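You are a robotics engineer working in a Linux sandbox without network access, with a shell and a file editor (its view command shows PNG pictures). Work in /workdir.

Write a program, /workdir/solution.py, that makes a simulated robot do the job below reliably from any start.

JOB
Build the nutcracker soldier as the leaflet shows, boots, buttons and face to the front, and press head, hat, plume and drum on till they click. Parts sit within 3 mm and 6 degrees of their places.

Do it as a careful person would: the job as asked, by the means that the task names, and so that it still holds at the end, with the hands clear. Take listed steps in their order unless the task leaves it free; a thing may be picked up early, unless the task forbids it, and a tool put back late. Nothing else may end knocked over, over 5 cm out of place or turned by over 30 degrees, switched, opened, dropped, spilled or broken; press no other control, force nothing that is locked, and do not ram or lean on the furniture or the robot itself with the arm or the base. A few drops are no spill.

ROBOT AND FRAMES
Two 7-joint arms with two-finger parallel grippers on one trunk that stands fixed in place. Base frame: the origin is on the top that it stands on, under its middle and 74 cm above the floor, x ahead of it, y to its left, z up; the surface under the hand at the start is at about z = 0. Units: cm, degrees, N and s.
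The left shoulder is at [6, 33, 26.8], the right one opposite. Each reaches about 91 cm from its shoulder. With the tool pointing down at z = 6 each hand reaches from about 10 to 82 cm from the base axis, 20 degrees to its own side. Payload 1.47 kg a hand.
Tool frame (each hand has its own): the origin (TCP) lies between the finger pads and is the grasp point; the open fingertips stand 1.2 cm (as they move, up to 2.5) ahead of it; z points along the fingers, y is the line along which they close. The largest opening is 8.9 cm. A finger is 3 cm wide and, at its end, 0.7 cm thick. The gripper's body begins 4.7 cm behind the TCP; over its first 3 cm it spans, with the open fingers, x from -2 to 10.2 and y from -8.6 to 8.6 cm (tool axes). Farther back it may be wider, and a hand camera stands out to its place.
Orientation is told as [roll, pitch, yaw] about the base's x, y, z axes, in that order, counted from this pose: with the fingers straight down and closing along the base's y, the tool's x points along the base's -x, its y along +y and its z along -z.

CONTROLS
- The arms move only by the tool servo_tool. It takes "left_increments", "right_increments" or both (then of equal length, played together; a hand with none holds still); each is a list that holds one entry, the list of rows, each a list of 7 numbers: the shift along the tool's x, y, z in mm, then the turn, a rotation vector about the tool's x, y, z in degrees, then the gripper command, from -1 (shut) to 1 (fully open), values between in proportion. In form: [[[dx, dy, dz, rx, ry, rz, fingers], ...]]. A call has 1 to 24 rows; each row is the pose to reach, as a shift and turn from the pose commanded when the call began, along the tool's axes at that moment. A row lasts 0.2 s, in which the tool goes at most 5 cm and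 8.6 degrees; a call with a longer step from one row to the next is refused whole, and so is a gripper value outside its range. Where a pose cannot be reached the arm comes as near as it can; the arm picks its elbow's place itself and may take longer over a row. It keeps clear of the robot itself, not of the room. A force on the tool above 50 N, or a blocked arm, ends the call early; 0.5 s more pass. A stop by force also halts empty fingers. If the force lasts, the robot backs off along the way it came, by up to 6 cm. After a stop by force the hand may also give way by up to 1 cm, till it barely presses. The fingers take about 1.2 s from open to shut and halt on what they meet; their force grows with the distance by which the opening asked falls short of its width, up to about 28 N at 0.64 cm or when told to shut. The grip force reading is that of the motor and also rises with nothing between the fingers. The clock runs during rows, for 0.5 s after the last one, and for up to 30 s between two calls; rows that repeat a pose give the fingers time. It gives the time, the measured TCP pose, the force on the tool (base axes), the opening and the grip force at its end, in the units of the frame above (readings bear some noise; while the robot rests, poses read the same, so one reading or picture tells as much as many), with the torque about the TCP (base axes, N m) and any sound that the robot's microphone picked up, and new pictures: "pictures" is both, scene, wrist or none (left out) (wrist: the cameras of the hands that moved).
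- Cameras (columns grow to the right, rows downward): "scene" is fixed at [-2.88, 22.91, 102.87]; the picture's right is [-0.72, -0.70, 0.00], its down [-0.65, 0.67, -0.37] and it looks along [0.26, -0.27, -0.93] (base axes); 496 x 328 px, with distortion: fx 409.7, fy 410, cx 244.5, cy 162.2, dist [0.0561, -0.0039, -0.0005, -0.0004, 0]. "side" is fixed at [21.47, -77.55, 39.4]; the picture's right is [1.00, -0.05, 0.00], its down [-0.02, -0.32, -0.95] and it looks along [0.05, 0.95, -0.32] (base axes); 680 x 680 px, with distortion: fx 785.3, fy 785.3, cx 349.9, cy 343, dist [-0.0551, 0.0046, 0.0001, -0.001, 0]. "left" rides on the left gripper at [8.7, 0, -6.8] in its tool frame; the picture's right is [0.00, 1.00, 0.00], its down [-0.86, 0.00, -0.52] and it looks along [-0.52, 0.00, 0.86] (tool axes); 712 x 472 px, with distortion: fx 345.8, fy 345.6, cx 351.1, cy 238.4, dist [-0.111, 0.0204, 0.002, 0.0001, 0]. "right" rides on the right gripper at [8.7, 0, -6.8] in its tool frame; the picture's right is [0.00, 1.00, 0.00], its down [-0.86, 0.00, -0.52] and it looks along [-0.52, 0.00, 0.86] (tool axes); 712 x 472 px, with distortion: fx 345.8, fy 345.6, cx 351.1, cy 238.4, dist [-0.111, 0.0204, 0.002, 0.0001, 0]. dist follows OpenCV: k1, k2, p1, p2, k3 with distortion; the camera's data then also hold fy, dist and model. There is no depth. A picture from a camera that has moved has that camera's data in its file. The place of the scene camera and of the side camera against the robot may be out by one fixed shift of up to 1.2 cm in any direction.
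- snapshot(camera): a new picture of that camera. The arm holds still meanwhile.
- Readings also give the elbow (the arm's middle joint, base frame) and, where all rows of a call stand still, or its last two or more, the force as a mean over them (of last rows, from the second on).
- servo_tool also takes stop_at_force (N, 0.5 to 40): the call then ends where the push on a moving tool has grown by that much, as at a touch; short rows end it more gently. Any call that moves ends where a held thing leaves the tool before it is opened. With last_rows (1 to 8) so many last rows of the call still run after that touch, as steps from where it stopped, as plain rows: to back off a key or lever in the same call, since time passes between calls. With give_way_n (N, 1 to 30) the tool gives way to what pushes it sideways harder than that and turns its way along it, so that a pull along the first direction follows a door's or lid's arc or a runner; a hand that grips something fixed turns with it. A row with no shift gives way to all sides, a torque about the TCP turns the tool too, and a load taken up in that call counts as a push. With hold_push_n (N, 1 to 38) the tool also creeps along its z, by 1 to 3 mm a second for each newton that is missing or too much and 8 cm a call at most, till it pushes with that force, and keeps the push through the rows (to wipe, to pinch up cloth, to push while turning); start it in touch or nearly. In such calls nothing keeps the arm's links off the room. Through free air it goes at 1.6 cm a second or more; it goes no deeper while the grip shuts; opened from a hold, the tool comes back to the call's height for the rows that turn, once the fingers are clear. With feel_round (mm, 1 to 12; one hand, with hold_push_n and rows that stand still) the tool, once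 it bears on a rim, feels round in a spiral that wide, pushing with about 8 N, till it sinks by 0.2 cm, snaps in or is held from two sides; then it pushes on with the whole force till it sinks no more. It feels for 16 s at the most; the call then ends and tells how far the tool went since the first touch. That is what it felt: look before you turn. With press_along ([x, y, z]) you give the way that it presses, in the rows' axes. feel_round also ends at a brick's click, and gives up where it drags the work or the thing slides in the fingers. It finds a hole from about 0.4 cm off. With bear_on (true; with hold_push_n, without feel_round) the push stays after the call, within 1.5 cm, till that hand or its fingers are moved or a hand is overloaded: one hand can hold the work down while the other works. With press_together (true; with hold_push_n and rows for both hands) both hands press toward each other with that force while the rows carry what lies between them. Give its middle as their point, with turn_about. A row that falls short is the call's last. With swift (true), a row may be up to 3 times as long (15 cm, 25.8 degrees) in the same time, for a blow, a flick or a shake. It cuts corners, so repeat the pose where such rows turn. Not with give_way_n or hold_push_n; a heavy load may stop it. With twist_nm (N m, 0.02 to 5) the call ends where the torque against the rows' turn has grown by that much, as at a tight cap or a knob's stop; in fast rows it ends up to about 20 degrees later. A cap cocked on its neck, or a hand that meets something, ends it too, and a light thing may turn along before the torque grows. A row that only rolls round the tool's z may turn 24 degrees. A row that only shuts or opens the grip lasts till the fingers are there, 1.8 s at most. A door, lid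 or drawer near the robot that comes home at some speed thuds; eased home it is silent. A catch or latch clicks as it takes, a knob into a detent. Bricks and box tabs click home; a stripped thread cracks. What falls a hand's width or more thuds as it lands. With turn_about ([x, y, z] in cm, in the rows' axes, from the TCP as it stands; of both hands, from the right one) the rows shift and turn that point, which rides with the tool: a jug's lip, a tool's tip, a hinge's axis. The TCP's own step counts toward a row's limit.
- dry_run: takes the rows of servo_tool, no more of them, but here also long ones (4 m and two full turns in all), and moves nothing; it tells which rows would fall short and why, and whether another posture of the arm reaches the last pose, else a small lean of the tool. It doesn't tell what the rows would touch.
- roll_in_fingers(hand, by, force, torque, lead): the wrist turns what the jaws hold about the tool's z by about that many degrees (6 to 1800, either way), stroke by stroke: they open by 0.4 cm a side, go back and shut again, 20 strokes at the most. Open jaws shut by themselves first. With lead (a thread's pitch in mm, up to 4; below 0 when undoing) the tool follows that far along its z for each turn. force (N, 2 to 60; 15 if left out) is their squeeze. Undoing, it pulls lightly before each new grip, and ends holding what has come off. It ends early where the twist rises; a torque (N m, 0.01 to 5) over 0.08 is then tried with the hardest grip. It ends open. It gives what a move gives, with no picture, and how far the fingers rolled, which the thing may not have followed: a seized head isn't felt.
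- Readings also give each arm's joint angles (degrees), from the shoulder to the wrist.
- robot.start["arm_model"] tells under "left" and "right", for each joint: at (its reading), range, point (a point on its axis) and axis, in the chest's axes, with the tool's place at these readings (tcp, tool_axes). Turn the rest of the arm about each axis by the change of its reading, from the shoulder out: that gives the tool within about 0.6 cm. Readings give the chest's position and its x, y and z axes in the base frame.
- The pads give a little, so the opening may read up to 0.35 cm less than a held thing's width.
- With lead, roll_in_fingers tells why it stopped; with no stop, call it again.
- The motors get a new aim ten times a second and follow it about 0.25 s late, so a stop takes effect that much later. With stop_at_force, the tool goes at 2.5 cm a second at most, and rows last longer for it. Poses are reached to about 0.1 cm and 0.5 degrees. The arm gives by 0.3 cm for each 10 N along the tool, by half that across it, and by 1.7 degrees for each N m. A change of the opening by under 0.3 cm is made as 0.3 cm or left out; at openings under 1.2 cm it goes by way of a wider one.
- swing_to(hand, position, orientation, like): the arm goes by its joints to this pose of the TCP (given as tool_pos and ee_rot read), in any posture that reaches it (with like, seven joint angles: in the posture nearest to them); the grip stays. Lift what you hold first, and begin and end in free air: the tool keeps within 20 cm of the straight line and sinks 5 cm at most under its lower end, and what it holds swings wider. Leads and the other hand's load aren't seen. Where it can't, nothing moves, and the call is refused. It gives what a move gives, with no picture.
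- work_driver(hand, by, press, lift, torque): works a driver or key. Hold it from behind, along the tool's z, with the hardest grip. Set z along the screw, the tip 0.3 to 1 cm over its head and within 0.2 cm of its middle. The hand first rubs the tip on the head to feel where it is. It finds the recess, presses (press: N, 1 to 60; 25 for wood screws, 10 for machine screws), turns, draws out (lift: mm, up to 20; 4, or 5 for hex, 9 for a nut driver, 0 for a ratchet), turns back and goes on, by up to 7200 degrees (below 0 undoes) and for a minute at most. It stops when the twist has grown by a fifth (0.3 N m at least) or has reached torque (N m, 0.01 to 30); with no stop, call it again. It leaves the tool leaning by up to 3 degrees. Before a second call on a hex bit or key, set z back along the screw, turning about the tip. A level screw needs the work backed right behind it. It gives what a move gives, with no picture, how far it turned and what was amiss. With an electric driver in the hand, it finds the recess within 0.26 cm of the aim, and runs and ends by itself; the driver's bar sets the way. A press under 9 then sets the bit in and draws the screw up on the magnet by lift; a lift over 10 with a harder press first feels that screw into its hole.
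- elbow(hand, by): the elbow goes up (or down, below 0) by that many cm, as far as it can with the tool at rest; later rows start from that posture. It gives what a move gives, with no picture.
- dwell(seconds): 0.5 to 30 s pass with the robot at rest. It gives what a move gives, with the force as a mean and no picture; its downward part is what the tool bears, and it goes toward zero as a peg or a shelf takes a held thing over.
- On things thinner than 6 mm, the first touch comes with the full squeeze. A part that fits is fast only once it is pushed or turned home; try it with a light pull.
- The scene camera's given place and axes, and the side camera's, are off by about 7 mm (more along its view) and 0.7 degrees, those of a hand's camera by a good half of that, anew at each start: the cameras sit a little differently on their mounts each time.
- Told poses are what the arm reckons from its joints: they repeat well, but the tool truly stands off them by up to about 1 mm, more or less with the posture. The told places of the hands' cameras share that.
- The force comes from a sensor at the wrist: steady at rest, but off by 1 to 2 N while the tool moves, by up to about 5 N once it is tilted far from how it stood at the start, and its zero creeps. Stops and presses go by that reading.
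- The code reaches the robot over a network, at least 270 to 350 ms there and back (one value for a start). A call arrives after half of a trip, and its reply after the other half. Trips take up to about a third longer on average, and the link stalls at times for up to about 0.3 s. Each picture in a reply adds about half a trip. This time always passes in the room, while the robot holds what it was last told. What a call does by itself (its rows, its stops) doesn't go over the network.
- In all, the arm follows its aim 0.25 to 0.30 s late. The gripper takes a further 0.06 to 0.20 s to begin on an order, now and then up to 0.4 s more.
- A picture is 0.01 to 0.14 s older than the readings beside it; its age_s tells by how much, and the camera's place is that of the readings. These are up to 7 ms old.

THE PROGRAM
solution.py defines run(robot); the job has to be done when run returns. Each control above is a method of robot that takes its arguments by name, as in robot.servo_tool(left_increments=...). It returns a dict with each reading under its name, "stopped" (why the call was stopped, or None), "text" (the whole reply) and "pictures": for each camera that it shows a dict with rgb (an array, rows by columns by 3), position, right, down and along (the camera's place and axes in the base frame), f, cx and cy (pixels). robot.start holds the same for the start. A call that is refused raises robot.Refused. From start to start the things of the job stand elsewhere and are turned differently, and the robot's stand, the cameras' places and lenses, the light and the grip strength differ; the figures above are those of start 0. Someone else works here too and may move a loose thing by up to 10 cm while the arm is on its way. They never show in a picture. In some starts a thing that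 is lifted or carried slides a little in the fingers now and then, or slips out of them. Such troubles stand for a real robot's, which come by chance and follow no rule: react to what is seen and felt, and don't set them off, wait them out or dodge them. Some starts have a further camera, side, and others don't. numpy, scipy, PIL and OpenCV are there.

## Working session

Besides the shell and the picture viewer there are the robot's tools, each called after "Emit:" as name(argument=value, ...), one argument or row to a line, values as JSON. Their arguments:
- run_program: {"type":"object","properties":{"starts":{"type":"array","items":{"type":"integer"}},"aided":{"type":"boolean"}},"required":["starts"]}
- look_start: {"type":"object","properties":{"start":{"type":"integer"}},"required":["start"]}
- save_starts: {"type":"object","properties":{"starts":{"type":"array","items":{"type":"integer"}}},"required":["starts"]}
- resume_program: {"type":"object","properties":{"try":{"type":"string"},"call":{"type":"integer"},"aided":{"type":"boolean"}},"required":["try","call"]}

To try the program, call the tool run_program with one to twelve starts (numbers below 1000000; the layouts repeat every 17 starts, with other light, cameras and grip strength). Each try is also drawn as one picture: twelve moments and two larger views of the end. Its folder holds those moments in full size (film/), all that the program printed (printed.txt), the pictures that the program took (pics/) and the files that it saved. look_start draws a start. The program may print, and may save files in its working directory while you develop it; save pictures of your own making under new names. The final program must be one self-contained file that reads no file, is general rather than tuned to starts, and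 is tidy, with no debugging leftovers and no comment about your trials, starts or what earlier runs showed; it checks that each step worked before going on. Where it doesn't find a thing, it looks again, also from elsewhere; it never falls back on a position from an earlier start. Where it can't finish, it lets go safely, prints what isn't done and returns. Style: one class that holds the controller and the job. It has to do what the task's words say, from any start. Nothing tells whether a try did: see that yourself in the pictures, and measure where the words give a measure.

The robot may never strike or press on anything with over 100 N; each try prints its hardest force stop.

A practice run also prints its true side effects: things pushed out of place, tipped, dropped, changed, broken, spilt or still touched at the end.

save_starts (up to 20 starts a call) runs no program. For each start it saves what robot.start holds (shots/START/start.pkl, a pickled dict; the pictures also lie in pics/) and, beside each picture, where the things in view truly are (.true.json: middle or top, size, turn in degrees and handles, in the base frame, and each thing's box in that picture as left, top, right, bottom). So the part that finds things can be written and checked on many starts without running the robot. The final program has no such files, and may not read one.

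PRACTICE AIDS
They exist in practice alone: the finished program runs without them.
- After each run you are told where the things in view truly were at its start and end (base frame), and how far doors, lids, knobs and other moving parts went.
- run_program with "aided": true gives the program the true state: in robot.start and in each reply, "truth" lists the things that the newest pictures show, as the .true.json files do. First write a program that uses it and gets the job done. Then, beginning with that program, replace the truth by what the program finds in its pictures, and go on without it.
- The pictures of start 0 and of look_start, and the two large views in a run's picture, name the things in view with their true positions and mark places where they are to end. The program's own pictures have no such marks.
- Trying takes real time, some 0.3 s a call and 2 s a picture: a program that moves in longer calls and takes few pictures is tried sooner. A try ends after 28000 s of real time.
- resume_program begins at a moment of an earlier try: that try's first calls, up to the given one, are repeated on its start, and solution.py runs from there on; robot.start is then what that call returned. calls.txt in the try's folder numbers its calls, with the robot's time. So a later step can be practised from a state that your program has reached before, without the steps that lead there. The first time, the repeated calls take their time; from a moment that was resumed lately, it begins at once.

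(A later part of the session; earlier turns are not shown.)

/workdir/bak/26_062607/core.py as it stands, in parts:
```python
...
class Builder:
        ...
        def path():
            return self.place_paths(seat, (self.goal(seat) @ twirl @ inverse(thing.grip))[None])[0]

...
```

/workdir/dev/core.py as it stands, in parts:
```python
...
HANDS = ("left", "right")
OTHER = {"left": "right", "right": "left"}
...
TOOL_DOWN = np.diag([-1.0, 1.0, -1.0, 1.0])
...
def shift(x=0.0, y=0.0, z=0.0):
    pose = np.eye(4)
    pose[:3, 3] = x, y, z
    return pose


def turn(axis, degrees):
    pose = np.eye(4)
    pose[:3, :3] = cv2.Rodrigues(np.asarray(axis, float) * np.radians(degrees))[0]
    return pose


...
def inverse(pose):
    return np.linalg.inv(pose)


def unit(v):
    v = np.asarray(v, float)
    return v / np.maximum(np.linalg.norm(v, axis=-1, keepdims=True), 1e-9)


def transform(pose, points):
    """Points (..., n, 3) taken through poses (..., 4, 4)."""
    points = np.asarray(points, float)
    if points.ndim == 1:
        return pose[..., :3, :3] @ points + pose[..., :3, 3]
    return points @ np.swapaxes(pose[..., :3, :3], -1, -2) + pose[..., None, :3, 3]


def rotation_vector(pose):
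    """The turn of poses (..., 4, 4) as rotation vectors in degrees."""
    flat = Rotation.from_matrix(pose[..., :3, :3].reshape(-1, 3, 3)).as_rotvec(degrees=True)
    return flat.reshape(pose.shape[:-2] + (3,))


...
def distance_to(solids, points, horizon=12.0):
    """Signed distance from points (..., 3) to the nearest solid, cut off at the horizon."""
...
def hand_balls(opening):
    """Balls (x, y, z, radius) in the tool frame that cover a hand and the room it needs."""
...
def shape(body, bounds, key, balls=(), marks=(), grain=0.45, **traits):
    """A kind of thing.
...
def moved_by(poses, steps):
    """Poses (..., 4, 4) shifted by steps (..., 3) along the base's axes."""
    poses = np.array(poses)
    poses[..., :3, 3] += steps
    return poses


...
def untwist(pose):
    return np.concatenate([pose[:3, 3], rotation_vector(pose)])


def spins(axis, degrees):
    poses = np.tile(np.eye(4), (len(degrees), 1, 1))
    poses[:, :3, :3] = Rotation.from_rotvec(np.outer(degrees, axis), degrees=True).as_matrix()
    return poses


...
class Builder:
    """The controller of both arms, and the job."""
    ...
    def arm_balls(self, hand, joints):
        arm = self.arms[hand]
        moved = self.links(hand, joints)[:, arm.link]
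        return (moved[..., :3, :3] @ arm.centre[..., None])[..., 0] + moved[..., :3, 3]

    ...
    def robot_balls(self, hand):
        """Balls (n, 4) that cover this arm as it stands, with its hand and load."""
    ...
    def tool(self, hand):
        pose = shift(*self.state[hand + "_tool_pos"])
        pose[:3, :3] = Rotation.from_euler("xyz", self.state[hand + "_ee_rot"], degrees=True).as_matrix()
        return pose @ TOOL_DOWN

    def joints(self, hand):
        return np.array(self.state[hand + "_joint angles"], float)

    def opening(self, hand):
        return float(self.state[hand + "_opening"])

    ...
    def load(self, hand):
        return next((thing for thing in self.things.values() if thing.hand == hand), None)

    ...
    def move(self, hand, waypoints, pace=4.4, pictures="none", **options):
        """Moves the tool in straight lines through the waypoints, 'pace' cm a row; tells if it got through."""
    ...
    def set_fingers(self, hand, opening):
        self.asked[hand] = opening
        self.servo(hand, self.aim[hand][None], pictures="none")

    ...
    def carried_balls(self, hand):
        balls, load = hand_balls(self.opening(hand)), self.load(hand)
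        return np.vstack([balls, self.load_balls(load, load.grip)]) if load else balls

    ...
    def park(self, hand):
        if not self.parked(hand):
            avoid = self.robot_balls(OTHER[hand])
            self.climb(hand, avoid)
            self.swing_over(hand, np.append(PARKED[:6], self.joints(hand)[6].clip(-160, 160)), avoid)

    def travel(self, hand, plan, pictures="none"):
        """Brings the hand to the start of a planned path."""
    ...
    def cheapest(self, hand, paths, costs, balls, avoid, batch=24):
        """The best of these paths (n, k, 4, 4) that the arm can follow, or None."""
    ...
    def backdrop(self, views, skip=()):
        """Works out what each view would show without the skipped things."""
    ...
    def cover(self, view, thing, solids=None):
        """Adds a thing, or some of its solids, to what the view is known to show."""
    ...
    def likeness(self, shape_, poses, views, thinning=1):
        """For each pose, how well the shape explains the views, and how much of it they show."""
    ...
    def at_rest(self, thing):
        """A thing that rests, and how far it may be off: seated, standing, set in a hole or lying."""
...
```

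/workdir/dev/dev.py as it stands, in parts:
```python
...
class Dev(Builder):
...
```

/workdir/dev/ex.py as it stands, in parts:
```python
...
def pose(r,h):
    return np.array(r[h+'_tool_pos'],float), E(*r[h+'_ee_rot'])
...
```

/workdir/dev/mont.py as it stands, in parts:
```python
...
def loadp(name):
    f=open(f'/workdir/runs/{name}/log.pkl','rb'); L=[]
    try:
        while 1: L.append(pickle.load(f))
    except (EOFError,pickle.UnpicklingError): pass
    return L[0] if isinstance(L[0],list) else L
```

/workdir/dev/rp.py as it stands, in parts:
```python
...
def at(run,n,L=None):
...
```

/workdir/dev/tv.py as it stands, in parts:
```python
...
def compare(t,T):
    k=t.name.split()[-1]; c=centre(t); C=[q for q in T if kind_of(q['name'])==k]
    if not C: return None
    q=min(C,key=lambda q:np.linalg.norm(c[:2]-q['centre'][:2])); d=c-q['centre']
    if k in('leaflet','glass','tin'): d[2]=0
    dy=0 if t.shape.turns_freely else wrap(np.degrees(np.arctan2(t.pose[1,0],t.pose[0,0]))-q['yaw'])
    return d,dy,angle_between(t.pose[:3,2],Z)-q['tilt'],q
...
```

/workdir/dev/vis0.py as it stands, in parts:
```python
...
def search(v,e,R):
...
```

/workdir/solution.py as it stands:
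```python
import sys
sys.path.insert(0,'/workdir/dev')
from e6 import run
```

View /workdir/view/a.png

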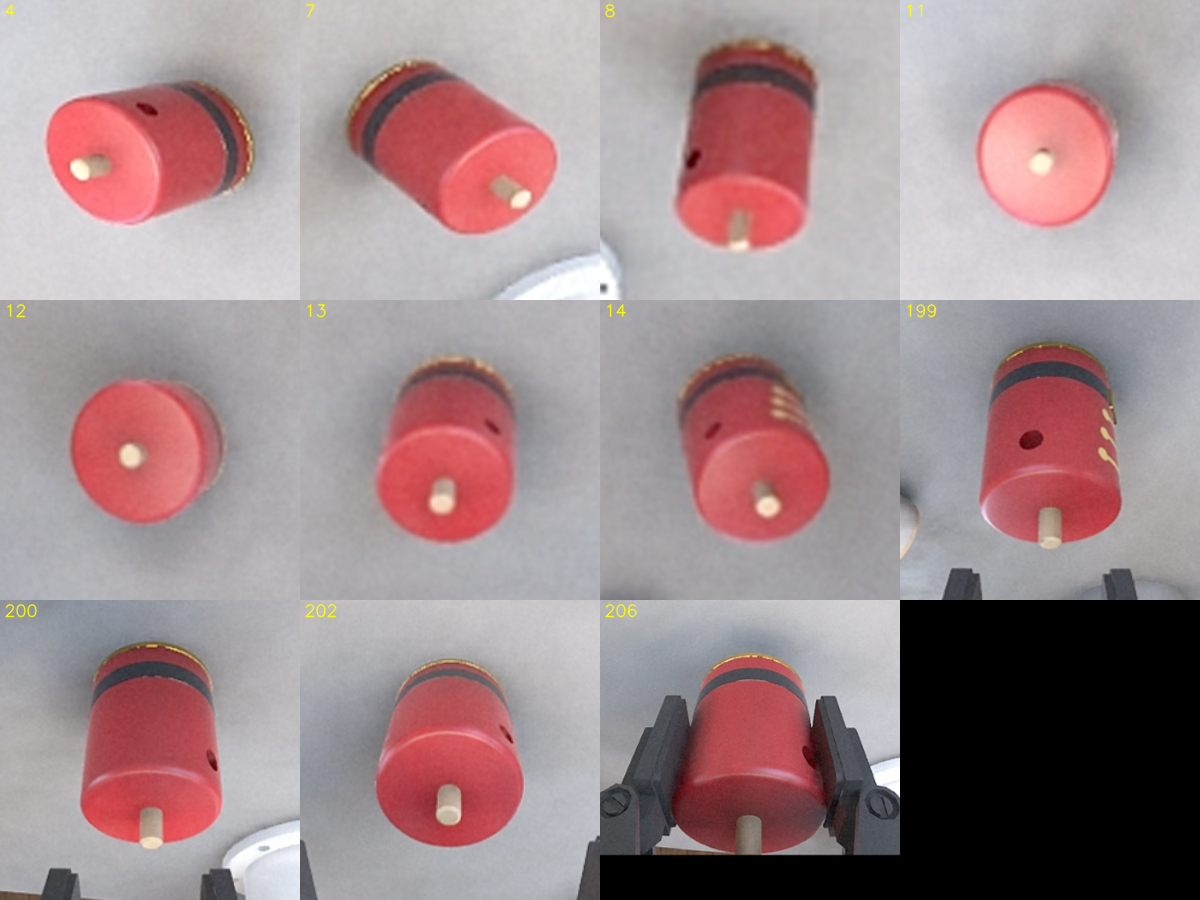

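```bash
cd /workdir/dev && export OMP_NUM_THREADS=1 OPENBLAS_NUM_THREADS=1; cat > q9.py <<'E'
from rp import *
def probe(run,name,ns,last):
    L=loadp(run); b2,_,r=at(run,last,L); V=[]
    for n in ns:
        b,v,_=at(run,n,L); V.append(v)
    b=b2; t=b.things[name]; q=compare(t,r['truth']); print(run,name,ns,'yaw err',q[1]); true=t.pose@turn(Z,-q[1]); p=t.pose
    b.backdrop(V,skip=[name])
    for v in V: b.cover(v,t,t.shape.body)
    m,s=b.likeness(t.shape.marks,true@spins(Z,np.arange(0,360,10)),V); print(m.round(0)); print(s.round(0))
    for e in (0,q[1],180,-61):
        t.pose=true@turn(Z,e); g=b.at_rest(t); sh=b.fit([g],V,(5,3,2)); print(e,sh,g.score,untwist(inverse(true)@t.pose))
probe('014_start3','coat',(199,200),200)
probe('014_start3','coat',(4,6,7,8,11,12,13,14),27)
E
python3 q9.py
```

```text
014_start3 coat (199, 200) yaw err 110.88533792651435
[   -5.  -315.  -509.  -713.  -859.  -937. -1013. -1188. -1302. -1393. -1446. -1442. -1318. -1395. -1409. -1311. -1210. -1032.  -765.  -788.  -734.  -608.  -478.  -363.  -269.  -204.  -176.  -155.  -133.  -110.   -72.
  -127.  -186.  -212.  -222.  -205.]
[163. 212. 259. 306. 352. 401. 434. 465. 502. 530. 553. 562. 554. 532. 504. 468. 435. 401. 358. 308. 261. 214. 167. 127.  98.  72.  59.  54.  55.  56.  56.  57.  62.  72. 100. 128.]
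0 [np.float64(0.978401727861771)] 448.0 [ 0.01 -0.01  0.01 -0.    0.    0.2 ]
110.88533792651435 [np.float64(0.7132616487455197)] 318.0 [  0.02  -0.02   0.01   0.     0.01 110.97]
180 [np.float64(0.8396793587174348)] 379.0 [   0.01   -0.02    0.     -0.     -0.   -179.6 ]
-61 [np.float64(0.9330357142857143)] 403.0 [  0.01  -0.02   0.    -0.01   0.   -62.53]
014_start3 coat (4, 6, 7, 8, 11, 12, 13, 14) yaw err 108.8917242495312
[ -63.  -85.  -83.  -91. -107. -116. -131. -152. -174. -195. -209. -226. -247. -278. -311. -336. -365. -364. -368. -401. -420. -414. -396. -366. -346. -343. -314. -286. -249. -216. -190. -176. -153. -133. -117.  -83.]
[ 43.  42.  43.  47.  49.  54.  61.  71.  79.  90.  97. 105. 115. 125. 137. 151. 164. 174. 180. 185. 185. 185. 181. 174. 168. 160. 150. 137. 120. 102.  85.  68.  57.  52.  45.  42.]
0 [np.float64(0.9483471074380165)] 446.5 [-0.    0.03  0.   -0.   -0.   -0.64]
108.8917242495312 [np.float64(0.9087301587301587)] 435.0 [ -0.02   0.02   0.    -0.     0.   108.86]
180 [np.float64(0.8914285714285715)] 439.5 [ -0.01   0.02   0.    -0.     0.   179.89]
-61 [np.float64(0.8997995991983968)] 424.0 [  0.     0.03   0.    -0.    -0.   -63.18]
```

```bash
cd /workdir/dev && export OMP_NUM_THREADS=1 OPENBLAS_NUM_THREADS=1; grep -vE "firm|line|STOP touch| in \[" ../runs/014_start8/notes.txt | cut -c1-200 | head -70; python3 - <<'E'
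from rp import *
import re
for run in sorted(glob.glob('/workdir/runs/01[34]*')):
    run=os.path.basename(run); L=loadp(run)
    for t,r in L[1:]:
        for l in r.get('text','').split('\n'):
            if 'out of reach' in l or 'short by' in l:
                h=l.split()[0]; b=Builder.__new__(Builder); b.state=r
                print(run,r['n'],t,l[:260], b.tool(h)[:3,3] if h in HANDS else '', b.joints(h) if h in HANDS else '')
E
```

```text
26 111 survey mount [ 0.32  0.54  0.2  -0.23 -0.35  0.09] [ 0.27  0.29 -0.95  0.01 -0.18  0.44]
28 136 one leg plan right rack 7.9 [  1.41  -1.45   7.   -35.87 -84.72 -35.87]
32 151 one leg inspect 0.04 0.4 []
36 160 one leg grip [ 0.02  0.02 -0.01  0.14 -0.03  0.97]
36 160 one leg put failed
41 175 one leg put failed
48 196 one leg recover ['one leg']
57 222 one leg still lost []
61 234 one leg plan left plinth 3.4 [   1.9    -0.43    6.1  -160.94   17.99   66.66]
63 242 one leg inspect 0.16 0.8 []
67 251 one leg grip [-0.01  0.02  0.06  0.54  0.78 30.63]
99 322 one leg audit one leg 0.95 [0.   0.01 0.01] t 0.1 s 0.2 0.05
102 333 other leg plan right rack 9.3 [ -1.95   0.54   6.1  119.04 -16.12 119.04]
107 350 other leg plan right rack 10.9 [ -1.95   0.54   6.1  119.04 -16.12 119.04]
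109 356 other leg inspect 0.07 1.0 []
111 359 other leg take failed 3.67
112 362 other leg recover ['other leg']
120 385 other leg still lost []
125 400 other leg plan right rack 13.4 [ -1.95   0.53   6.1  119.15 -15.92 119.15]
130 416 other leg plan right rack 15.0 [ -1.95   0.53   6.1  119.15 -15.92 119.15]
132 422 other leg inspect 0.07 0.9 []
134 426 other leg take failed 3.67
135 428 other leg recover ['other leg']
144 452 other leg still lost []
149 468 other leg plan right rack 17.4 [ -1.95   0.52   6.1  119.36 -15.55 119.36]
154 486 other leg inspect 0.06 1.0 []
156 489 other leg take failed 3.67
157 492 other leg recover ['other leg']
166 516 other leg still lost []
171 531 other leg plan right rack 19.4 [ -1.95   0.52   6.1  119.32 -15.63 119.32]
176 549 other leg inspect 0.07 1.0 []
178 552 other leg take failed 3.67
179 555 other leg recover ['other leg']
187 578 other leg still lost []
192 594 other leg plan right rack 21.3 [ -1.95   0.51   6.1  119.47 -15.37 119.47]
197 612 other leg inspect 0.08 1.2 []
199 615 other leg take failed 3.67
200 618 other leg recover ['other leg']
209 642 other leg still lost []
214 658 other leg plan left None 9.1 [-2.15  0.01  4.57  0.21 60.   -0.36]
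218 695 other leg inspect 0.09 1.2 []
220 699 other leg take failed 3.67
221 702 other leg recover ['other leg']
229 723 other leg still lost []
014_start1 242 coat left hand out of reach, approached as far as the arm can: row 3 (row 3: the arm would meet the other arm; short by 3.0 cm and 0.0 degrees) [ 18.67 -24.06  23.23] [75.  34.   1.8 67.5  2.3 89.8 16.2]
014_start14 31 other leg right hand out of reach, approached as far as the arm can: row 3 (row 3: the arm would meet the other arm; short by 3.2 cm and 0.0 degrees) [22.47 30.27 22.75] [  76.9   19.7    0.9  100.6  -18.    36.2 -144.1]
014_start3 54 other leg right hand out of reach, approached as far as the arm can: row 4 (row 4: the arm is stretched; short by 0.4 cm and 0.0 degrees) [41.3  14.32 30.22] [ 48.8  54.2   3.6  21.4   5.9 119.4  29.8]
014_start4 150 other arm right hand out of reach, approached as far as the arm can: row 3 (row 3: the arm would meet the other arm; short by 3.6 cm and 0.0 degrees) [13.55 21.49 23.57] [72.9 32.2  1.2 71.6 17.9 95.5 43.4]
014_start6 154 other leg right hand out of reach, approached as far as the arm can: row 6 (row 6: the arm would meet the robot's body; short by 0.6 cm and 0.0 degrees) [16.8  29.31  9.63] [68.1 46.9  3.7 72.7 27.2 71.6 61.5]
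014_start6 169 other leg left hand out of reach, approached as far as the arm can: row 3 (row 3: the arm would meet the robot's body; short by 1.0 cm and 0.0 degrees) [18.03 36.44 23.3 ] [-46.1 -72.5   7.3 161.6  14.1 100.7  35.8]
014_start6 179 other leg right hand out of reach, approached as far as the arm can: row 1 (row 1: the arm would meet the other arm; short by 0.6 cm and 0.0 degrees) [16.32 29.46 15.84] [73.4 34.5  3.1 81.9 14.9 63.2 87.8]
014_start6 181 other leg right hand out of reach, approached as far as the arm can: row 1 (row 1: the arm would meet the other arm; short by 3.1 cm and 5.0 degrees) [16.34 29.49 16.11] [73.4 34.3  3.1 81.7 14.9 63.5 87.9]
014_start6 183 other leg right hand out of reach, approached as far as the arm can: row 1 (row 1: the arm would meet the other arm; short by 2.4 cm and 4.0 degrees) [16.34 29.49 16.08] [73.4 34.3  3.1 81.7 14.9 63.4 87.8]
014_start6 185 other leg right hand out of reach, approached as far as the arm can: row 1 (row 1: the arm would meet the other arm; short by 3.2 cm and 5.0 degrees) [16.34 29.49 16.09] [73.4 34.3  3.1 81.7 14.9 63.4 87.8]
014_start6 186 other leg right hand out of reach, approached as far as the arm can: row 1 (row 1: the arm would meet the other arm; short by 0.9 cm and 0.0 degrees) [16.34 29.49 16.09] [73.4 34.3  3.1 81.7 14.9 63.4 87.8]
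014_start6 187 other leg right hand out of reach, approached as far as the arm can: row 1 (row 1: the arm would meet the other arm; short by 4.2 cm and 0.0 degrees) [16.34 29.49 16.08] [73.4 34.3  3.1 81.7 14.9 63.4 87.8]
014_start6 189 other leg right hand out of reach, approached as far as the arm can: row 1 (row 1: the arm would meet the other arm; short by 3.5 cm and 7.0 degrees) [16.34 29.48 16.08] [73.4 34.3  3.1 81.7 14.9 63.4 87.8]
014_start6 191 other leg right hand out of reach, approached as far as the arm can: row 1 (row 1: the arm would meet the other arm; short by 2.5 cm and 5.0 degrees) [16.34 29.49 16.09] [73.4 34.3  3.1 81.7 14.9 63.4 87.8]
014_start6 193 other leg right hand out of reach, approached as far as the arm can: row 1 (row 1: the arm would meet the other arm; short by 3.3 cm and 6.0 degrees) [16.34 29.49 16.09] [73.4 34.3  3.1 81.7 14.9 63.4 87.8]
014_start8 107 other leg right hand out of reach, approached as far as the arm can: row 4 (row 4: the arm would meet the other arm; short by 3.4 cm and 0.0 degrees) [17.97 29.46 21.14] [  53.4   31.    28.3   84.2   -0.9   60.9 -151.1]
014_start8 110 other leg right hand out of reach, approached as far as the arm can: row 3 (row 3: the arm would meet the robot's body; short by 1.4 cm and 0.0 degrees) [17.67 29.64  9.25] [  96.1   39.6  -26.2   89.5   37.6   53.6 -174.4]
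014_start8 111 other leg right hand out of reach, approached as far as the arm can: row 1 (row 1: the arm would meet the robot's body; short by 0.4 cm and 0.0 degrees) [17.66 29.64  9.28] [  96.1   39.5  -26.2   89.5   37.6   53.6 -174.4]
014_start8 130 other leg right hand out of reach, approached as far as the arm can: row 4 (row 4: the arm would meet the other arm; short by 3.6 cm and 0.0 degrees) [17.92 29.45 21.24] [  52.8   30.7   29.1   84.7   -1.5   60.4 -150.8]
014_start8 133 other leg right hand out of reach, approached as far as the arm can: row 3 (row 3: the arm would meet the robot's body; short by 1.4 cm and 0.0 degrees) [17.76 29.67  9.29] [  97.5   40.1  -28.2   89.2   38.8   54.3 -175.4]
014_start8 134 other leg right hand out of reach, approached as far as the arm can: row 1 (row 1: the arm would meet the robot's body; short by 0.4 cm and 0.0 degrees) [17.73 29.66  9.26] [  97.6   40.1  -28.2   89.3   38.8   54.1 -175.4]
014_start8 155 other leg right hand out of reach, approached as far as the arm can: row 3 (row 3: the arm would meet the robot's body; short by 1.6 cm and 0.0 degrees) [17.73 29.61  9.48] [  91.9   38.2  -20.6   89.7   32.6   52.3 -172.4]
014_start8 156 other leg right hand out of reach, approached as far as the arm can: row 1 (row 1: the arm would meet the robot's body; short by 0.5 cm and 0.0 degrees) [17.72 29.61  9.5 ] [  91.9   38.2  -20.6   89.7   32.6   52.3 -172.4]
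014_start8 177 other leg right hand out of reach, approached as far as the arm can: row 3 (row 3: the arm would meet the robot's body; short by 1.4 cm and 0.0 degrees) [17.67 29.67  9.29] [  81.3   36.6   -6.8   90.5   22.6   49.  -166.4]
014_start8 178 other leg right hand out of reach, approached as far as the arm can: row 1 (row 1: the arm would meet the robot's body; short by 0.4 cm and 0.0 degrees) [17.66 29.67  9.2 ] [  81.3   36.7   -6.8   90.6   22.6   48.8 -166.4]
014_start8 198 other leg right hand out of reach, approached as far as the arm can: row 3 (row 3: the arm would meet the robot's body; short by 1.5 cm and 0.0 degrees) [17.77 29.64  9.42] [  94.6   39.2  -24.4   89.2   35.7   53.6 -173.7]
014_start8 199 other leg right hand out of reach, approached as far as the arm can: row 1 (row 1: the arm would meet the robot's body; short by 0.5 cm and 0.0 degrees) [17.74 29.66  9.47] [  94.6   39.2  -24.4   89.2   35.7   53.6 -173.7]
014_start8 220 other leg left hand out of reach, approached as far as the arm can: row 2 (row 2: the arm would meet the robot's body; short by 0.5 cm and 0.0 degrees) [18.06 33.19  5.57] [-39.1 -30.   19.  175.2  24.5  64.3   6.9]
```

```bash
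cd /workdir/dev && export OMP_NUM_THREADS=1 OPENBLAS_NUM_THREADS=1; cat > q10.py <<'E'
from rp import *
def seg(p,a,b):
    a,b=np.array(a,float),np.array(b,float); t=np.clip((p-a)@(b-a)/((b-a)@(b-a)),0,1); return np.linalg.norm(p-a-t[...,None]*(b-a),axis=-1)
for run in sorted(glob.glob('/workdir/runs/0*')):
    run=os.path.basename(run)
    if not os.path.exists(f'/workdir/runs/{run}/start.pkl') or run[:3] not in sys.argv[1:]: continue
    L=loadp(run); b=Builder(Record(start=pickle.load(open(f'/workdir/runs/{run}/start.pkl','rb')))); last=None
    for t,r in L[1:]:
        for l in r.get('text','').split('\n'):
            if 'would meet' in l:
                h=l.split()[0]; b.state=r; T=b.tool(h)
                if last is not None and gap(last,T)[0]<.5: continue
                last=T; O=b.robot_balls(OTHER[h]); A=np.column_stack([b.arm_balls(h,b.joints(h)[None])[0],b.arms[h].radius]); HB=hand_balls(b.opening(h)); H=np.column_stack([transform(T,HB[:,:3]),HB[:,3]])
                def mind(P,Q):
                    d=cdist(P[:,:3],Q[:,:3])-P[:,3:]-Q[:,3]; i,j=np.unravel_index(d.argmin(),d.shape); return d.min().round(1),int(i),int(j)
                d=distance_to(STAND,H[:,:3])-H[:,3]; o=b.arms[h].link>1; da=distance_to(STAND,A[o,:3])-A[o,3]; y=33*np.sign(T[1,3])
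                ax=transform(T,[(0,0,-k) for k in (0,5,10,15,20,25)]+[(8.7,0,-6.8)])
                print(run,r['n'],'other' if 'other arm' in l else 'body ',h,'arm-other',mind(A,O),'hand-other',mind(H,O),'hand-stand %.1f'%d.min(),HB[d.argmin()],'arm-stand %.1f'%da.min(),'axis',seg(ax,(6,y,0),(6,y,26.8)).round(1),b.joints(OTHER[h])[:2])
E
python3 q10.py 011 012 013 014
```

```text
Traceback (most recent call last):
  File "/workdir/dev/q10.py", line 7, in <module>
    L=loadp(run); b=Builder(Record(start=pickle.load(open(f'/workdir/runs/{run}/start.pkl','rb')))); last=None
  File "/workdir/dev/mont.py", line 31, in loadp
    f=open(f'/workdir/runs/{name}/log.pkl','rb'); L=[]
FileNotFoundError: [Errno 2] No such file or directory: '/workdir/runs/012_start11/log.pkl'
```

```bash
cd /workdir/dev && export OMP_NUM_THREADS=1 OPENBLAS_NUM_THREADS=1; sed -i "s#{run}/start.pkl') or#{run}/log.pkl') or#" q10.py; python3 q10.py 011 012 013 014; df -h /workdir | tail -1; du -sh /workdir/runs
```

```text
014_start1 242 other left arm-other (np.float64(7.2), 20, 5) hand-other (np.float64(2.2), 32, 0) hand-stand 3.9 [ 0.    5.97 -4.33  1.2 ] arm-stand 6.6 axis [15.5 15.5 16.7 19.1 22.4 26.2 17.6] [76. -8.]
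014_start14 31 other right arm-other (np.float64(6.6), 20, 5) hand-other (np.float64(2.1), 32, 0) hand-stand 3.9 [ 0.    6.96 -5.27  1.2 ] arm-stand 6.6 axis [16.7 15.8 16.  17.7 20.4 23.9 15.3] [73.  -6.9]
014_start4 150 other right arm-other (np.float64(8.4), 20, 5) hand-other (np.float64(2.1), 83, 0) hand-stand 3.3 [ 0.   -4.52 -3.55  1.2 ] arm-stand 6.6 axis [13.8 14.2 15.8 18.7 22.4 26.5 18.1] [71.6 -6.9]
014_start6 154 body  right arm-other (np.float64(11.5), 20, 0) hand-other (np.float64(6.0), 97, 0) hand-stand 3.6 [-1.25 -2.15  2.07  0.36] arm-stand 6.6 axis [11.4 13.8 16.2 18.7 21.1 24.  22.1] [72.8 -7. ]
014_start6 169 body  left arm-other (np.float64(35.6), 8, 3) hand-other (np.float64(60.2), 97, 1) hand-stand 2.2 [-1.25 -4.78  0.88  0.36] arm-stand 6.5 axis [12.5 13.1 15.  18.1 21.9 26.1 19.2] [75.1 -6.7]
014_start6 179 other right arm-other (np.float64(7.9), 20, 5) hand-other (np.float64(1.2), 97, 0) hand-stand 1.5 [-4.3  0.7 -9.2  2.6] arm-stand 6.6 axis [10.9 12.2 13.5 15.2 18.2 21.8 21.1] [75.5 -7.4]
014_start8 107 other right arm-other (np.float64(8.6), 20, 5) hand-other (np.float64(2.0), 32, 0) hand-stand 3.0 [ 0.    4.92 -3.66  1.2 ] arm-stand 6.6 axis [12.5 13.7 15.4 18.4 22.1 26.2 13.6] [73.5 -6.9]
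014_start8 110 body  right arm-other (np.float64(7.2), 20, 0) hand-other (np.float64(4.9), 43, 0) hand-stand 2.0 [ 0.    5.95 -4.67  1.2 ] arm-stand 6.6 axis [12.1 13.3 14.5 15.7 17.  19.3 13. ] [73.5 -6.9]
014_start8 130 other right arm-other (np.float64(8.6), 20, 5) hand-other (np.float64(1.9), 32, 0) hand-stand 2.9 [ 0.    4.92 -3.66  1.2 ] arm-stand 6.6 axis [12.4 13.6 15.4 18.4 22.1 26.2 13.6] [75.6 -7.1]
014_start8 133 body  right arm-other (np.float64(7.2), 20, 0) hand-other (np.float64(4.9), 43, 0) hand-stand 2.1 [ 0.    5.95 -4.67  1.2 ] arm-stand 6.6 axis [12.2 13.4 14.5 15.7 16.9 19.2 13.1] [75.6 -7.1]
014_start8 220 body  left arm-other (np.float64(44.8), 3, 2) hand-other (np.float64(60.1), 46, 2) hand-stand 2.9 [-1.25 -2.17  2.07  0.36] arm-stand 5.7 axis [12.1 13.8 15.8 17.9 20.1 22.4 21. ] [71.2 -6.8]
/dev/vda        252G  6.9G   75G   9% /
5.4G	/workdir/runs
```

```bash
cd /workdir/dev && cat > e7.py <<'E'
from dev import *
import dev
def run(robot):
    b=Dev(robot); pickle.dump(robot.start,open('start.pkl','wb')); rng=np.random.default_rng(0); out=[]
    for hand in HANDS: b.move(hand,[moved_by(b.aim[hand],max(37-b.aim[hand][2,3],0.1)*Z)])
    for hand,y0 in (('right',33),('left',33)):
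        b.park(OTHER[hand])
        for heading in (0,90,180,270):
            pose=shift(30,28,36)@turn(Z,heading)@TOOL_DOWN
            plan=b.cheapest(hand,pose[None,None],np.zeros(1),b.carried_balls(hand),b.robot_balls(OTHER[hand]))
            if not(plan and b.travel(hand,plan)): continue
            for opening in (3.7,8.9):
                b.set_fingers(hand,opening)
                for k in range(14):
                    az=rng.uniform(-60,30); d=turn(Z,az)[:3,0]; z=rng.choice([2,2,5,10,20,27])
                    R=turn(unit([*rng.normal(size=2),0]),rng.uniform(0,35))@turn(Z,heading+rng.uniform(-45,45))@TOOL_DOWN
                    A=shift(*(np.array([6,y0,z])+20*d))@R; B=shift(*(np.array([6,y0,z])+7*d))@R
                    P=np.array([moved_by(A,12*Z),A,B]); st=inverse(b.aim[hand])@P
                    rows=np.hstack([10*st[:,:3,3],rotation_vector(st),np.full((3,1),2*opening/8.9-1)]).tolist()
                    try: r=robot.dry_run(**{hand+'_increments':[rows]})
                    except robot.Refused as e: r={'text':str(e)}
                    if len(out)<2: print(r)
                    out.append((hand,opening,A,B,r['text'],b.joints(OTHER[hand])))
    pickle.dump(out,open('out.pkl','wb'))
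E
sed -i 's/e6/e7/' ../solution.py
```

```text
(no output)
```

Emit:
run_program(
  starts=[8],
  aided=true,
)

```text
start 8: the program ran to its end; ended at 83 s after 129 calls; force stops 0; side effects: none; picture: runs/016_start8/film.png
truly, at the start (base frame, cm): nutcracker plinth middle [34.9, 0.6, 1.6], turned -21.0 degrees; booted leg middle [16.6, 32.3, 1.0], turned -41.0 degrees; booted leg middle [23.5, 11.1, 1.4], turned 141.0 degrees; soldier coat middle [9.9, -16.9, 3.9], turned 149.0 degrees; soldier arm middle [44.2, 12.5, 3.7], turned -151.0 degrees; soldier arm middle [14.4, 2.8, 3.7], turned 0.0 degrees; gilt staff middle [38.7, 19.1, 8.3], turned -90.0 degrees; soldier head middle [26.8, -24.4, 1.9], turned -138.0 degrees; soldier hat middle [32.8, -12.6, 1.9], turned -58.0 degrees; hat plume middle [38.5, 25.0, 3.2], turned -90.0 degrees; toy drum middle [44.0, -22.0, 1.4], turned -97.0 degrees; drying rack middle [31.5, 22.0, 1.2], turned -90.0 degrees; nutcracker leaflet middle [60.7, -1.0, 13.3], turned -90.0 degrees; art brush middle [40.0, 48.8, 12.6], turned -40.0 degrees; art brush middle [40.5, 50.5, 12.6], turned 8.0 degrees; art brush middle [39.8, 51.5, 12.5], turned 5.0 degrees
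truly, at the end (base frame, cm): nutcracker plinth middle [34.9, 0.6, 1.6], turned -21.0 degrees; booted leg middle [16.6, 32.3, 1.0], turned -41.0 degrees; booted leg middle [23.5, 11.1, 1.4], turned 141.0 degrees; soldier coat middle [9.9, -16.9, 3.9], turned 149.0 degrees; soldier arm middle [44.2, 12.5, 3.7], turned -151.0 degrees; soldier arm middle [14.4, 2.8, 3.7], turned 0.0 degrees; gilt staff middle [38.7, 19.1, 8.3], turned -90.0 degrees; soldier head middle [26.8, -24.4, 1.9], turned -138.0 degrees; soldier hat middle [32.8, -12.6, 1.9], turned -58.0 degrees; hat plume middle [38.5, 25.0, 3.2], turned -90.0 degrees; toy drum middle [44.0, -22.0, 1.4], turned -97.0 degrees; art brush middle [39.0, 48.2, 12.6], turned -72.0 degrees; art brush middle [40.0, 48.8, 12.6], turned -40.0 degrees; art brush middle [40.5, 50.5, 12.6], turned 8.0 degrees; art brush middle [39.8, 51.5, 12.5], turned 5.0 degrees; drying rack middle [31.5, 22.0, 1.2], turned -90.0 degrees
ctures': {}}
{'stopped': None, 'text': "left hand would fall short: row 2, 3 (row 2: the arm would meet the robot's body; short by 3.9 cm and 0.0 degrees; no clear posture reaches the last pose from here)", 'left hand would fall short': "row 2, 3 (row 2: the arm would meet the robot's body; short by 3.9 cm and 0.0 degrees; no clear posture reaches the last pose from here)", 'truth': [{'name': 'nutcracker plinth', 'centre': [34.9, 0.6, 1.6], 'size': [14.0, 10.4, 3.1], 'yaw': -21.0, 'tilt': 0, 'foot_top_z': [0.0, 3.1]}, {'name': 'booted leg', 'centre': [16.6, 32.3, 1.0], 'size': [2.1, 3.2, 9.6], 'yaw': -41.0, 'tilt': 90, 'foot_top_z': [-0.1, 2.2]}, {'name': 'booted leg', 'centre': [23.5, 11.1, 1.4], 'size': [2.1, 3.2, 9.6], 'yaw': 141.0, 'tilt': 90, 'foot_top_z': [-0.4, 3.3]}, {'name': 'soldier coat', 'centre':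 [9.9, -16.9, 3.9], 'size': [5.2, 5.2, 7.7], 'yaw': 149.0, 'tilt': 0, 'foot_top_z': [0.0, 7.7]}, {'name': 'soldier arm', 'centre': [44.2, 12.5, 3.7], 'size': [3.3, 1.7, 7.4], 'yaw': -151.0, 'tilt': 0, 'foot_top_z': [0.0, 7.4]}, {'name': 'soldier arm', 'centre': [14.4, 2.8, 3.7], 'size': [3.3, 1.7, 7.4], 'yaw': 0.0, 'tilt': 0, 'foot_top_z': [0.0, 7.4]}, {'name': 'gilt staff', 'centre': [38.7, 19.1, 8.3], 'size': [1.4, 1.4, 15.6], 'yaw': -90.0, 'tilt': 1, 'foot_top_z': [0.5, 16.1]}, {'name': 'soldier head', 'centre': [26.8, -24.4, 1.9], 'size': [4.2, 4.8, 5.1], 'yaw': -138.0, 'tilt': 90, 'foot_top_z': [-1.1, 5.0]}, {'name': 'soldier hat', 'centre': [32.8, -12.6, 1.9], 'size': [4.6, 4.6, 3.8], 'yaw': -58.0, 'tilt': 0, 'foot_top_z': [0.0, 3.8]}, {'name': 'hat plume', 'centre': [38.5, 25.0, 3.2], 'size': [1.4, 1.4, 3.9], 'yaw': -90.0, 'tilt': 0, 'foot_top_z': [1.2, 5.1]}, {'name': 'toy drum', 'centre': [44.0, -22.0, 1.4], 'size': [3.6, 3.6, 2.8], 'yaw': -97.0, 'tilt': 0, 'foot_top_z': [0.0, 2.8]}, {'name': 'art brush', 'centre': [40.0, 48.8, 12.6], 'size': [22.5, 0.9, 1.0], 'yaw': -40.0, 'tilt': 87, 'foot_top_z': [1.4, 23.9]}, {'name': 'art brush', 'centre': [40.5, 50.5, 12.6], 'size': [22.5, 0.9, 1.0], 'yaw': 8.0, 'tilt': 90, 'foot_top_z': [1.4, 23.9]}, {'name': 'art brush', 'centre': [39.8, 51.5, 12.5], 'size': [22.5, 0.9, 1.0], 'yaw': 5.0, 'tilt': 95, 'foot_top_z': [1.3, 23.6]}, {'name': 'drying rack', 'centre': [31.5, 22.0, 1.2], 'size': [12.0, 20.0, 2.4], 'yaw': -90.0, 'tilt': 0, 'foot_top_z': [0.0, 2.4]}, {'name': 'tall glass', 'centre': [38.3, 50.1, 7.5], 'size': [6.4, 6.2, 15.0], 'yaw': -90.0, 'tilt': 0, 'foot_top_z': [0.0, 15.0]}], 'pictures': {}}
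```

```bash
cd /workdir/dev && export OMP_NUM_THREADS=1 OPENBLAS_NUM_THREADS=1; cat > q11.py <<'E'
from rp import *
import re
out=pickle.load(open('/workdir/runs/016_start8/out.pkl','rb')); b=Builder(Record(start=pickle.load(open('/workdir/runs/016_start8/start.pkl','rb'))))
rows=[]
for hand,op,A,B,text,jo in out:
    m=re.search(r'short: row ([\d, ]+) \(row (\d): (.*?); short by ([\d.]+) cm and ([\d.]+)',text)
    if not m: print(text[:100]); continue
    if m[2]!='3': print(hand,'early',m[1],m[3],A[:3,3],m[4]); continue
    T=moved_by(B,float(m[4])*unit(A[:3,3]-B[:3,3])); HB=hand_balls(op); H=transform(T,HB[:,:3]); d=distance_to(STAND,H)-HB[:,3]
    O=np.column_stack([b.arm_balls('left',jo[None])[0],b.arms['left'].radius]); do=(cdist(H,O[:,:3])-O[:,3]-HB[:,3:]).min()
    rows.append((hand,m[3][-12:],op,T[2,3],d.min(),HB[d.argmin()],do,float(m[5]),T))
for r in sorted(rows,key=lambda r:(r[0],r[1],r[4])): print(r[0],r[1],r[2],'z%.0f stand %.1f'%r[3:5],r[5],'other %.1f'%r[6] if r[0]=='right' else '',r[7] or '')
pickle.dump(rows,open('rows2.pkl','wb'))
E
python3 q11.py | cut -c1-110
```

```text
left early 2, 3 the arm would meet the robot's body [25.91 31.12  2.  ] 3.9
left early 2, 3 joint 2, 4 at its end (1 is at the shoulder) [25.99 33.59 10.  ] 1.5
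left early 2, 3 joint 4 at its end (1 is at the shoulder) [22.57 21.8   2.  ] 4.8
left early 1, 2, 3 joint 2, 4 at its end (1 is at the shoulder) [25.06 39.07 10.  ] 1.0
left early 1, 2, 3 joint 4 at its end (1 is at the shoulder) [25.78 30.02  2.  ] 6.2
left early 2, 3 joint 2, 4 at its end (1 is at the shoulder) [23.88 41.96  2.  ] 7.1
left early 1, 2, 3 joint 2, 4 at its end (1 is at the shoulder) [23.87 41.98  2.  ] 1.6
left early 2, 3 joint 2, 4 at its end (1 is at the shoulder) [23.71 42.28  5.  ] 8.0
left early 1, 2, 3 the arm would meet the robot's body [24.87 26.39  5.  ] 0.6
left early 2, 3 the arm would meet the robot's body [25.99 33.77  5.  ] 3.0
left early 1, 2, 3 the arm would meet the robot's body [25.58 28.92  2.  ] 3.4
left early 2, 3 joint 2, 4 at its end (1 is at the shoulder) [23.75 42.22  2.  ] 9.9
left early 1, 2, 3 joint 2, 4 at its end (1 is at the shoulder) [25.93 31.3  10.  ] 0.7
left early 2, 3 the arm would meet the robot's body [16.33 15.87  5.  ] 8.5
left early 2, 3 joint 4 at its end (1 is at the shoulder) [23.93 24.14  5.  ] 1.1
left early 2, 3 the arm would meet the robot's body [19.32 18.08  2.  ] 2.1
left early 1, 2, 3 joint 2, 4 at its end (1 is at the shoulder) [24.72 40.03  2.  ] 3.3
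left early 2, 3 joint 2, 4 at its end (1 is at the shoulder) [24.78 39.87  5.  ] 4.1
left he shoulder) 8.9 z10 stand 0.6 [ -4.3  -0.7 -10.8   2.6]  
left he shoulder) 3.7 z5 stand 0.7 [-4.3 -0.7 -9.2  2.6]  
left he shoulder) 3.7 z10 stand 1.0 [-4.3 -0.7 -9.2  2.6]  
left he shoulder) 8.9 z5 stand 2.5 [ 0.   7.7 -6.5  1.2]  
left he shoulder) 3.7 z10 stand 3.1 [ -4.3   0.7 -10.8   2.6]  
left he shoulder) 8.9 z10 stand 3.3 [ 9.5  0.  -8.   3. ]  
left he shoulder) 3.7 z5 stand 3.3 [ 0.   -5.96 -4.68  1.2 ]  
left he shoulder) 3.7 z10 stand 3.3 [ 0.   -5.96 -4.68  1.2 ]  
left he shoulder) 3.7 z5 stand 3.5 [ 1.8  3.7 -5.9  2. ]  
left he shoulder) 3.7 z2 stand 3.6 [-1.25  2.18  2.07  0.36]  
left he shoulder) 3.7 z2 stand 3.7 [ 0.   -5.96 -4.68  1.2 ]  
left he shoulder) 8.9 z2 stand 4.0 [-0.35  5.25 -0.3   0.65]  
left he shoulder) 3.7 z2 stand 4.5 [ 9.5  0.  -8.   3. ]  
left he shoulder) 8.9 z2 stand 5.0 [ 9.5  0.  -8.   3. ]  
left he shoulder) 3.7 z2 stand 5.2 [ 0.   -5.96 -4.68  1.2 ]  
left he shoulder) 3.7 z5 stand 5.7 [ 9.5  0.  -8.   3. ]  
left he shoulder) 3.7 z2 stand 5.8 [ 1.8  3.7 -5.9  2. ]  
left he shoulder) 3.7 z10 stand 5.8 [  0.   -0.9 -17.    5. ]  
left he shoulder) 3.7 z2 stand 5.9 [-4.3 -0.7 -9.2  2.6]  
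left robot's body 8.9 z2 stand -0.0 [-1.25 -4.78  0.87  0.36]  
left robot's body 3.7 z10 stand 0.1 [ 9.5  0.  -8.   3. ]  
left robot's body 8.9 z5 stand 0.8 [ 9.5  0.  -8.   3. ]  
left robot's body 8.9 z5 stand 0.8 [ 9.5  0.  -8.   3. ]  
left robot's body 3.7 z20 stand 0.8 [ 0.    5.96 -4.68  1.2 ]  
left robot's body 3.7 z20 stand 0.9 [ 0.    5.96 -4.68  1.2 ]  
left robot's body 8.9 z2 stand 1.0 [-4.3  0.7 -9.2  2.6]  
left robot's body 3.7 z2 stand 1.1 [ 1.25 -2.18  2.07  0.36]  
left robot's body 3.7 z5 stand 1.1 [-4.3 -0.7 -9.2  2.6]  
left robot's body 8.9 z20 stand 1.5 [ 9.5  0.  -8.   3. ]  
left robot's body 3.7 z10 stand 1.5 [ 1.8  3.7 -5.9  2. ]  
left robot's body 8.9 z20 stand 1.6 [1.25 4.78 0.87 0.36]  
left robot's body 3.7 z20 stand 1.7 [-1.25 -2.18  2.07  0.36]  
left robot's body 8.9 z2 stand 1.7 [ 9.5  0.  -8.   3. ]  
left robot's body 8.9 z20 stand 1.7 [ 1.8 -3.7 -5.9  2. ]  
left robot's body 8.9 z10 stand 1.8 [ 1.25 -4.78  0.87  0.36]  
left robot's body 3.7 z20 stand 1.8 [ 1.8  3.7 -5.9  2. ]  
left robot's body 8.9 z10 stand 1.8 [ 0.  -7.7 -6.5  1.2]  
left robot's body 3.7 z20 stand 1.8 [-1.  -3.7 -5.9  2. ]  
left robot's body 3.7 z10 stand 1.8 [ 1.8  3.7 -5.9  2. ]  
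left robot's body 8.9 z20 stand 1.9 [ 0.3 -2.5 -8.   3.7]  
left robot's body 8.9 z2 stand 1.9 [ 0.35  5.25 -0.3   0.65]  
left robot's body 3.7 z20 stand 1.9 [ 1.8  3.7 -5.9  2. ]  
left robot's body 3.7 z10 stand 2.0 [ 1.8  3.7 -5.9  2. ]  
left robot's body 8.9 z20 stand 2.0 [ 0.   -6.97 -5.27  1.2 ]  
left robot's body 8.9 z20 stand 2.0 [-1.25 -4.78  0.87  0.36]  
left robot's body 3.7 z20 stand 2.1 [-1.  -3.7 -5.9  2. ]  
left robot's body 3.7 z20 stand 2.1 [-1.   3.7 -5.9  2. ]  
left robot's body 3.7 z10 stand 2.1 [ 0.   -5.96 -4.68  1.2 ]  
left robot's body 8.9 z27 stand 2.1 [-1.25 -4.78  0.87  0.36]  
left robot's body 3.7 z20 stand 2.3 [-1.   3.7 -5.9  2. ]  
left robot's body 8.9 z27 stand 2.4 [-1.25 -4.78 -0.6   0.36]  
left robot's body 3.7 z27 stand 2.4 [-1.25 -2.18  2.07  0.36]  
left robot's body 8.9 z20 stand 2.4 [-4.3  0.7 -9.2  2.6]  
left robot's body 8.9 z5 stand 2.4 [ 0.   7.7 -6.5  1.2]  
left robot's body 3.7 z27 stand 2.4 [1.25 2.18 1.4  0.36]  
left robot's body 8.9 z2 stand 2.4 [ 1.25 -4.78  0.87  0.36]  
left robot's body 3.7 z27 stand 2.4 [ 1.25 -2.18  2.07  0.36]  
left robot's body 8.9 z27 stand 2.5 [ 1.25 -4.78  0.87  0.36]  
left robot's body 8.9 z5 stand 2.5 [ 0.  -7.7 -6.5  1.2]  
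left robot's body 8.9 z20 stand 2.5 [ 1.25 -4.78  0.87  0.36]  
left robot's body 8.9 z20 stand 2.5 [ 0.    6.97 -5.27  1.2 ]  
left robot's body 8.9 z2 stand 2.6 [1.25 4.78 0.87 0.36]  
left robot's body 8.9 z2 stand 2.6 [ 1.25 -4.78  0.87  0.36]  
left robot's body 3.7 z5 stand 2.6 [-1.25  2.18  2.07  0.36]  
left robot's body 8.9 z20 stand 2.6 [ 9.5  0.  -8.   3. ]  
left robot's body 8.9 z27 stand 2.6 [-0.42 -4.78  0.87  0.36]  
left robot's body 3.7 z27 stand 2.6 [-1.25 -2.18  2.07  0.36]  
left robot's body 3.7 z27 stand 2.7 [ 1.25 -2.18  2.07  0.36]  
left robot's body 3.7 z27 stand 2.7 [ 1.25 -2.18  2.07  0.36]  
left robot's body 3.7 z5 stand 2.7 [ 0.   -5.96 -4.68  1.2 ]  
left robot's body 3.7 z27 stand 2.7 [0.42 2.18 2.07 0.36]  
left robot's body 8.9 z27 stand 2.7 [-1.25  4.78  0.2   0.36]  
left robot's body 8.9 z27 stand 2.8 [-1.25  4.78  0.87  0.36]  
left robot's body 3.7 z27 stand 2.9 [ 9.5  0.  -8.   3. ]  
left robot's body 3.7 z20 stand 2.9 [ 0.3 -2.5 -8.   3.7]  
left robot's body 8.9 z5 stand 2.9 [ 1.25 -4.78  0.87  0.36]  
left robot's body 8.9 z20 stand 3.0 [-1.   2.2 -5.9  2. ]  
left robot's body 3.7 z2 stand 3.1 [ 0.   -5.96 -4.68  1.2 ]  
left robot's body 8.9 z27 stand 3.1 [ 1.25 -4.78  0.87  0.36]  
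left robot's body 8.9 z2 stand 3.2 [-1.25 -4.78  0.87  0.36]  
left robot's body 8.9 z27 stand 3.5 [ 1.25 -4.78  0.87  0.36]  
left robot's body 3.7 z27 stand 3.5 [-0.8  -2.75 -1.7   0.85]  
left robot's body 8.9 z5 stand 3.6 [-1.25  4.78  0.87  0.36]  
left robot's body 8.9 z27 stand 4.1 [ 0.35  5.25 -0.3   0.65]  
left robot's body 8.9 z27 stand 4.2 [ 0.   -6.26 -4.09  1.2 ]  
left robot's body 8.9 z27 stand 4.3 [1.25 4.78 0.87 0.36]  
left robot's body 3.7 z27 stand 4.7 [0.35 2.65 0.1  0.65]  
left robot's body 8.9 z27 stand 5.0 [1.25 4.78 0.87 0.36]  
left robot's body 8.9 z27 stand 5.5 [-1.25  4.78  0.2   0.36]  
left robot's body 3.7 z2 stand 5.9 [ 0.   -5.96 -4.68  1.2 ]  
left robot's body 3.7 z2 stand 6.4 [ 0.   -5.96 -4.68  1.2 ]  
left robot's body 3.7 z2 stand 6.4 [-4.3 -0.7 -9.2  2.6]  
left robot's body 3.7 z2 stand 7.0 [  0.    0.9 -17.    5. ]  
left robot's body 8.9 z2 stand 7.0 [  0.    0.9 -17.    5. ]  
```

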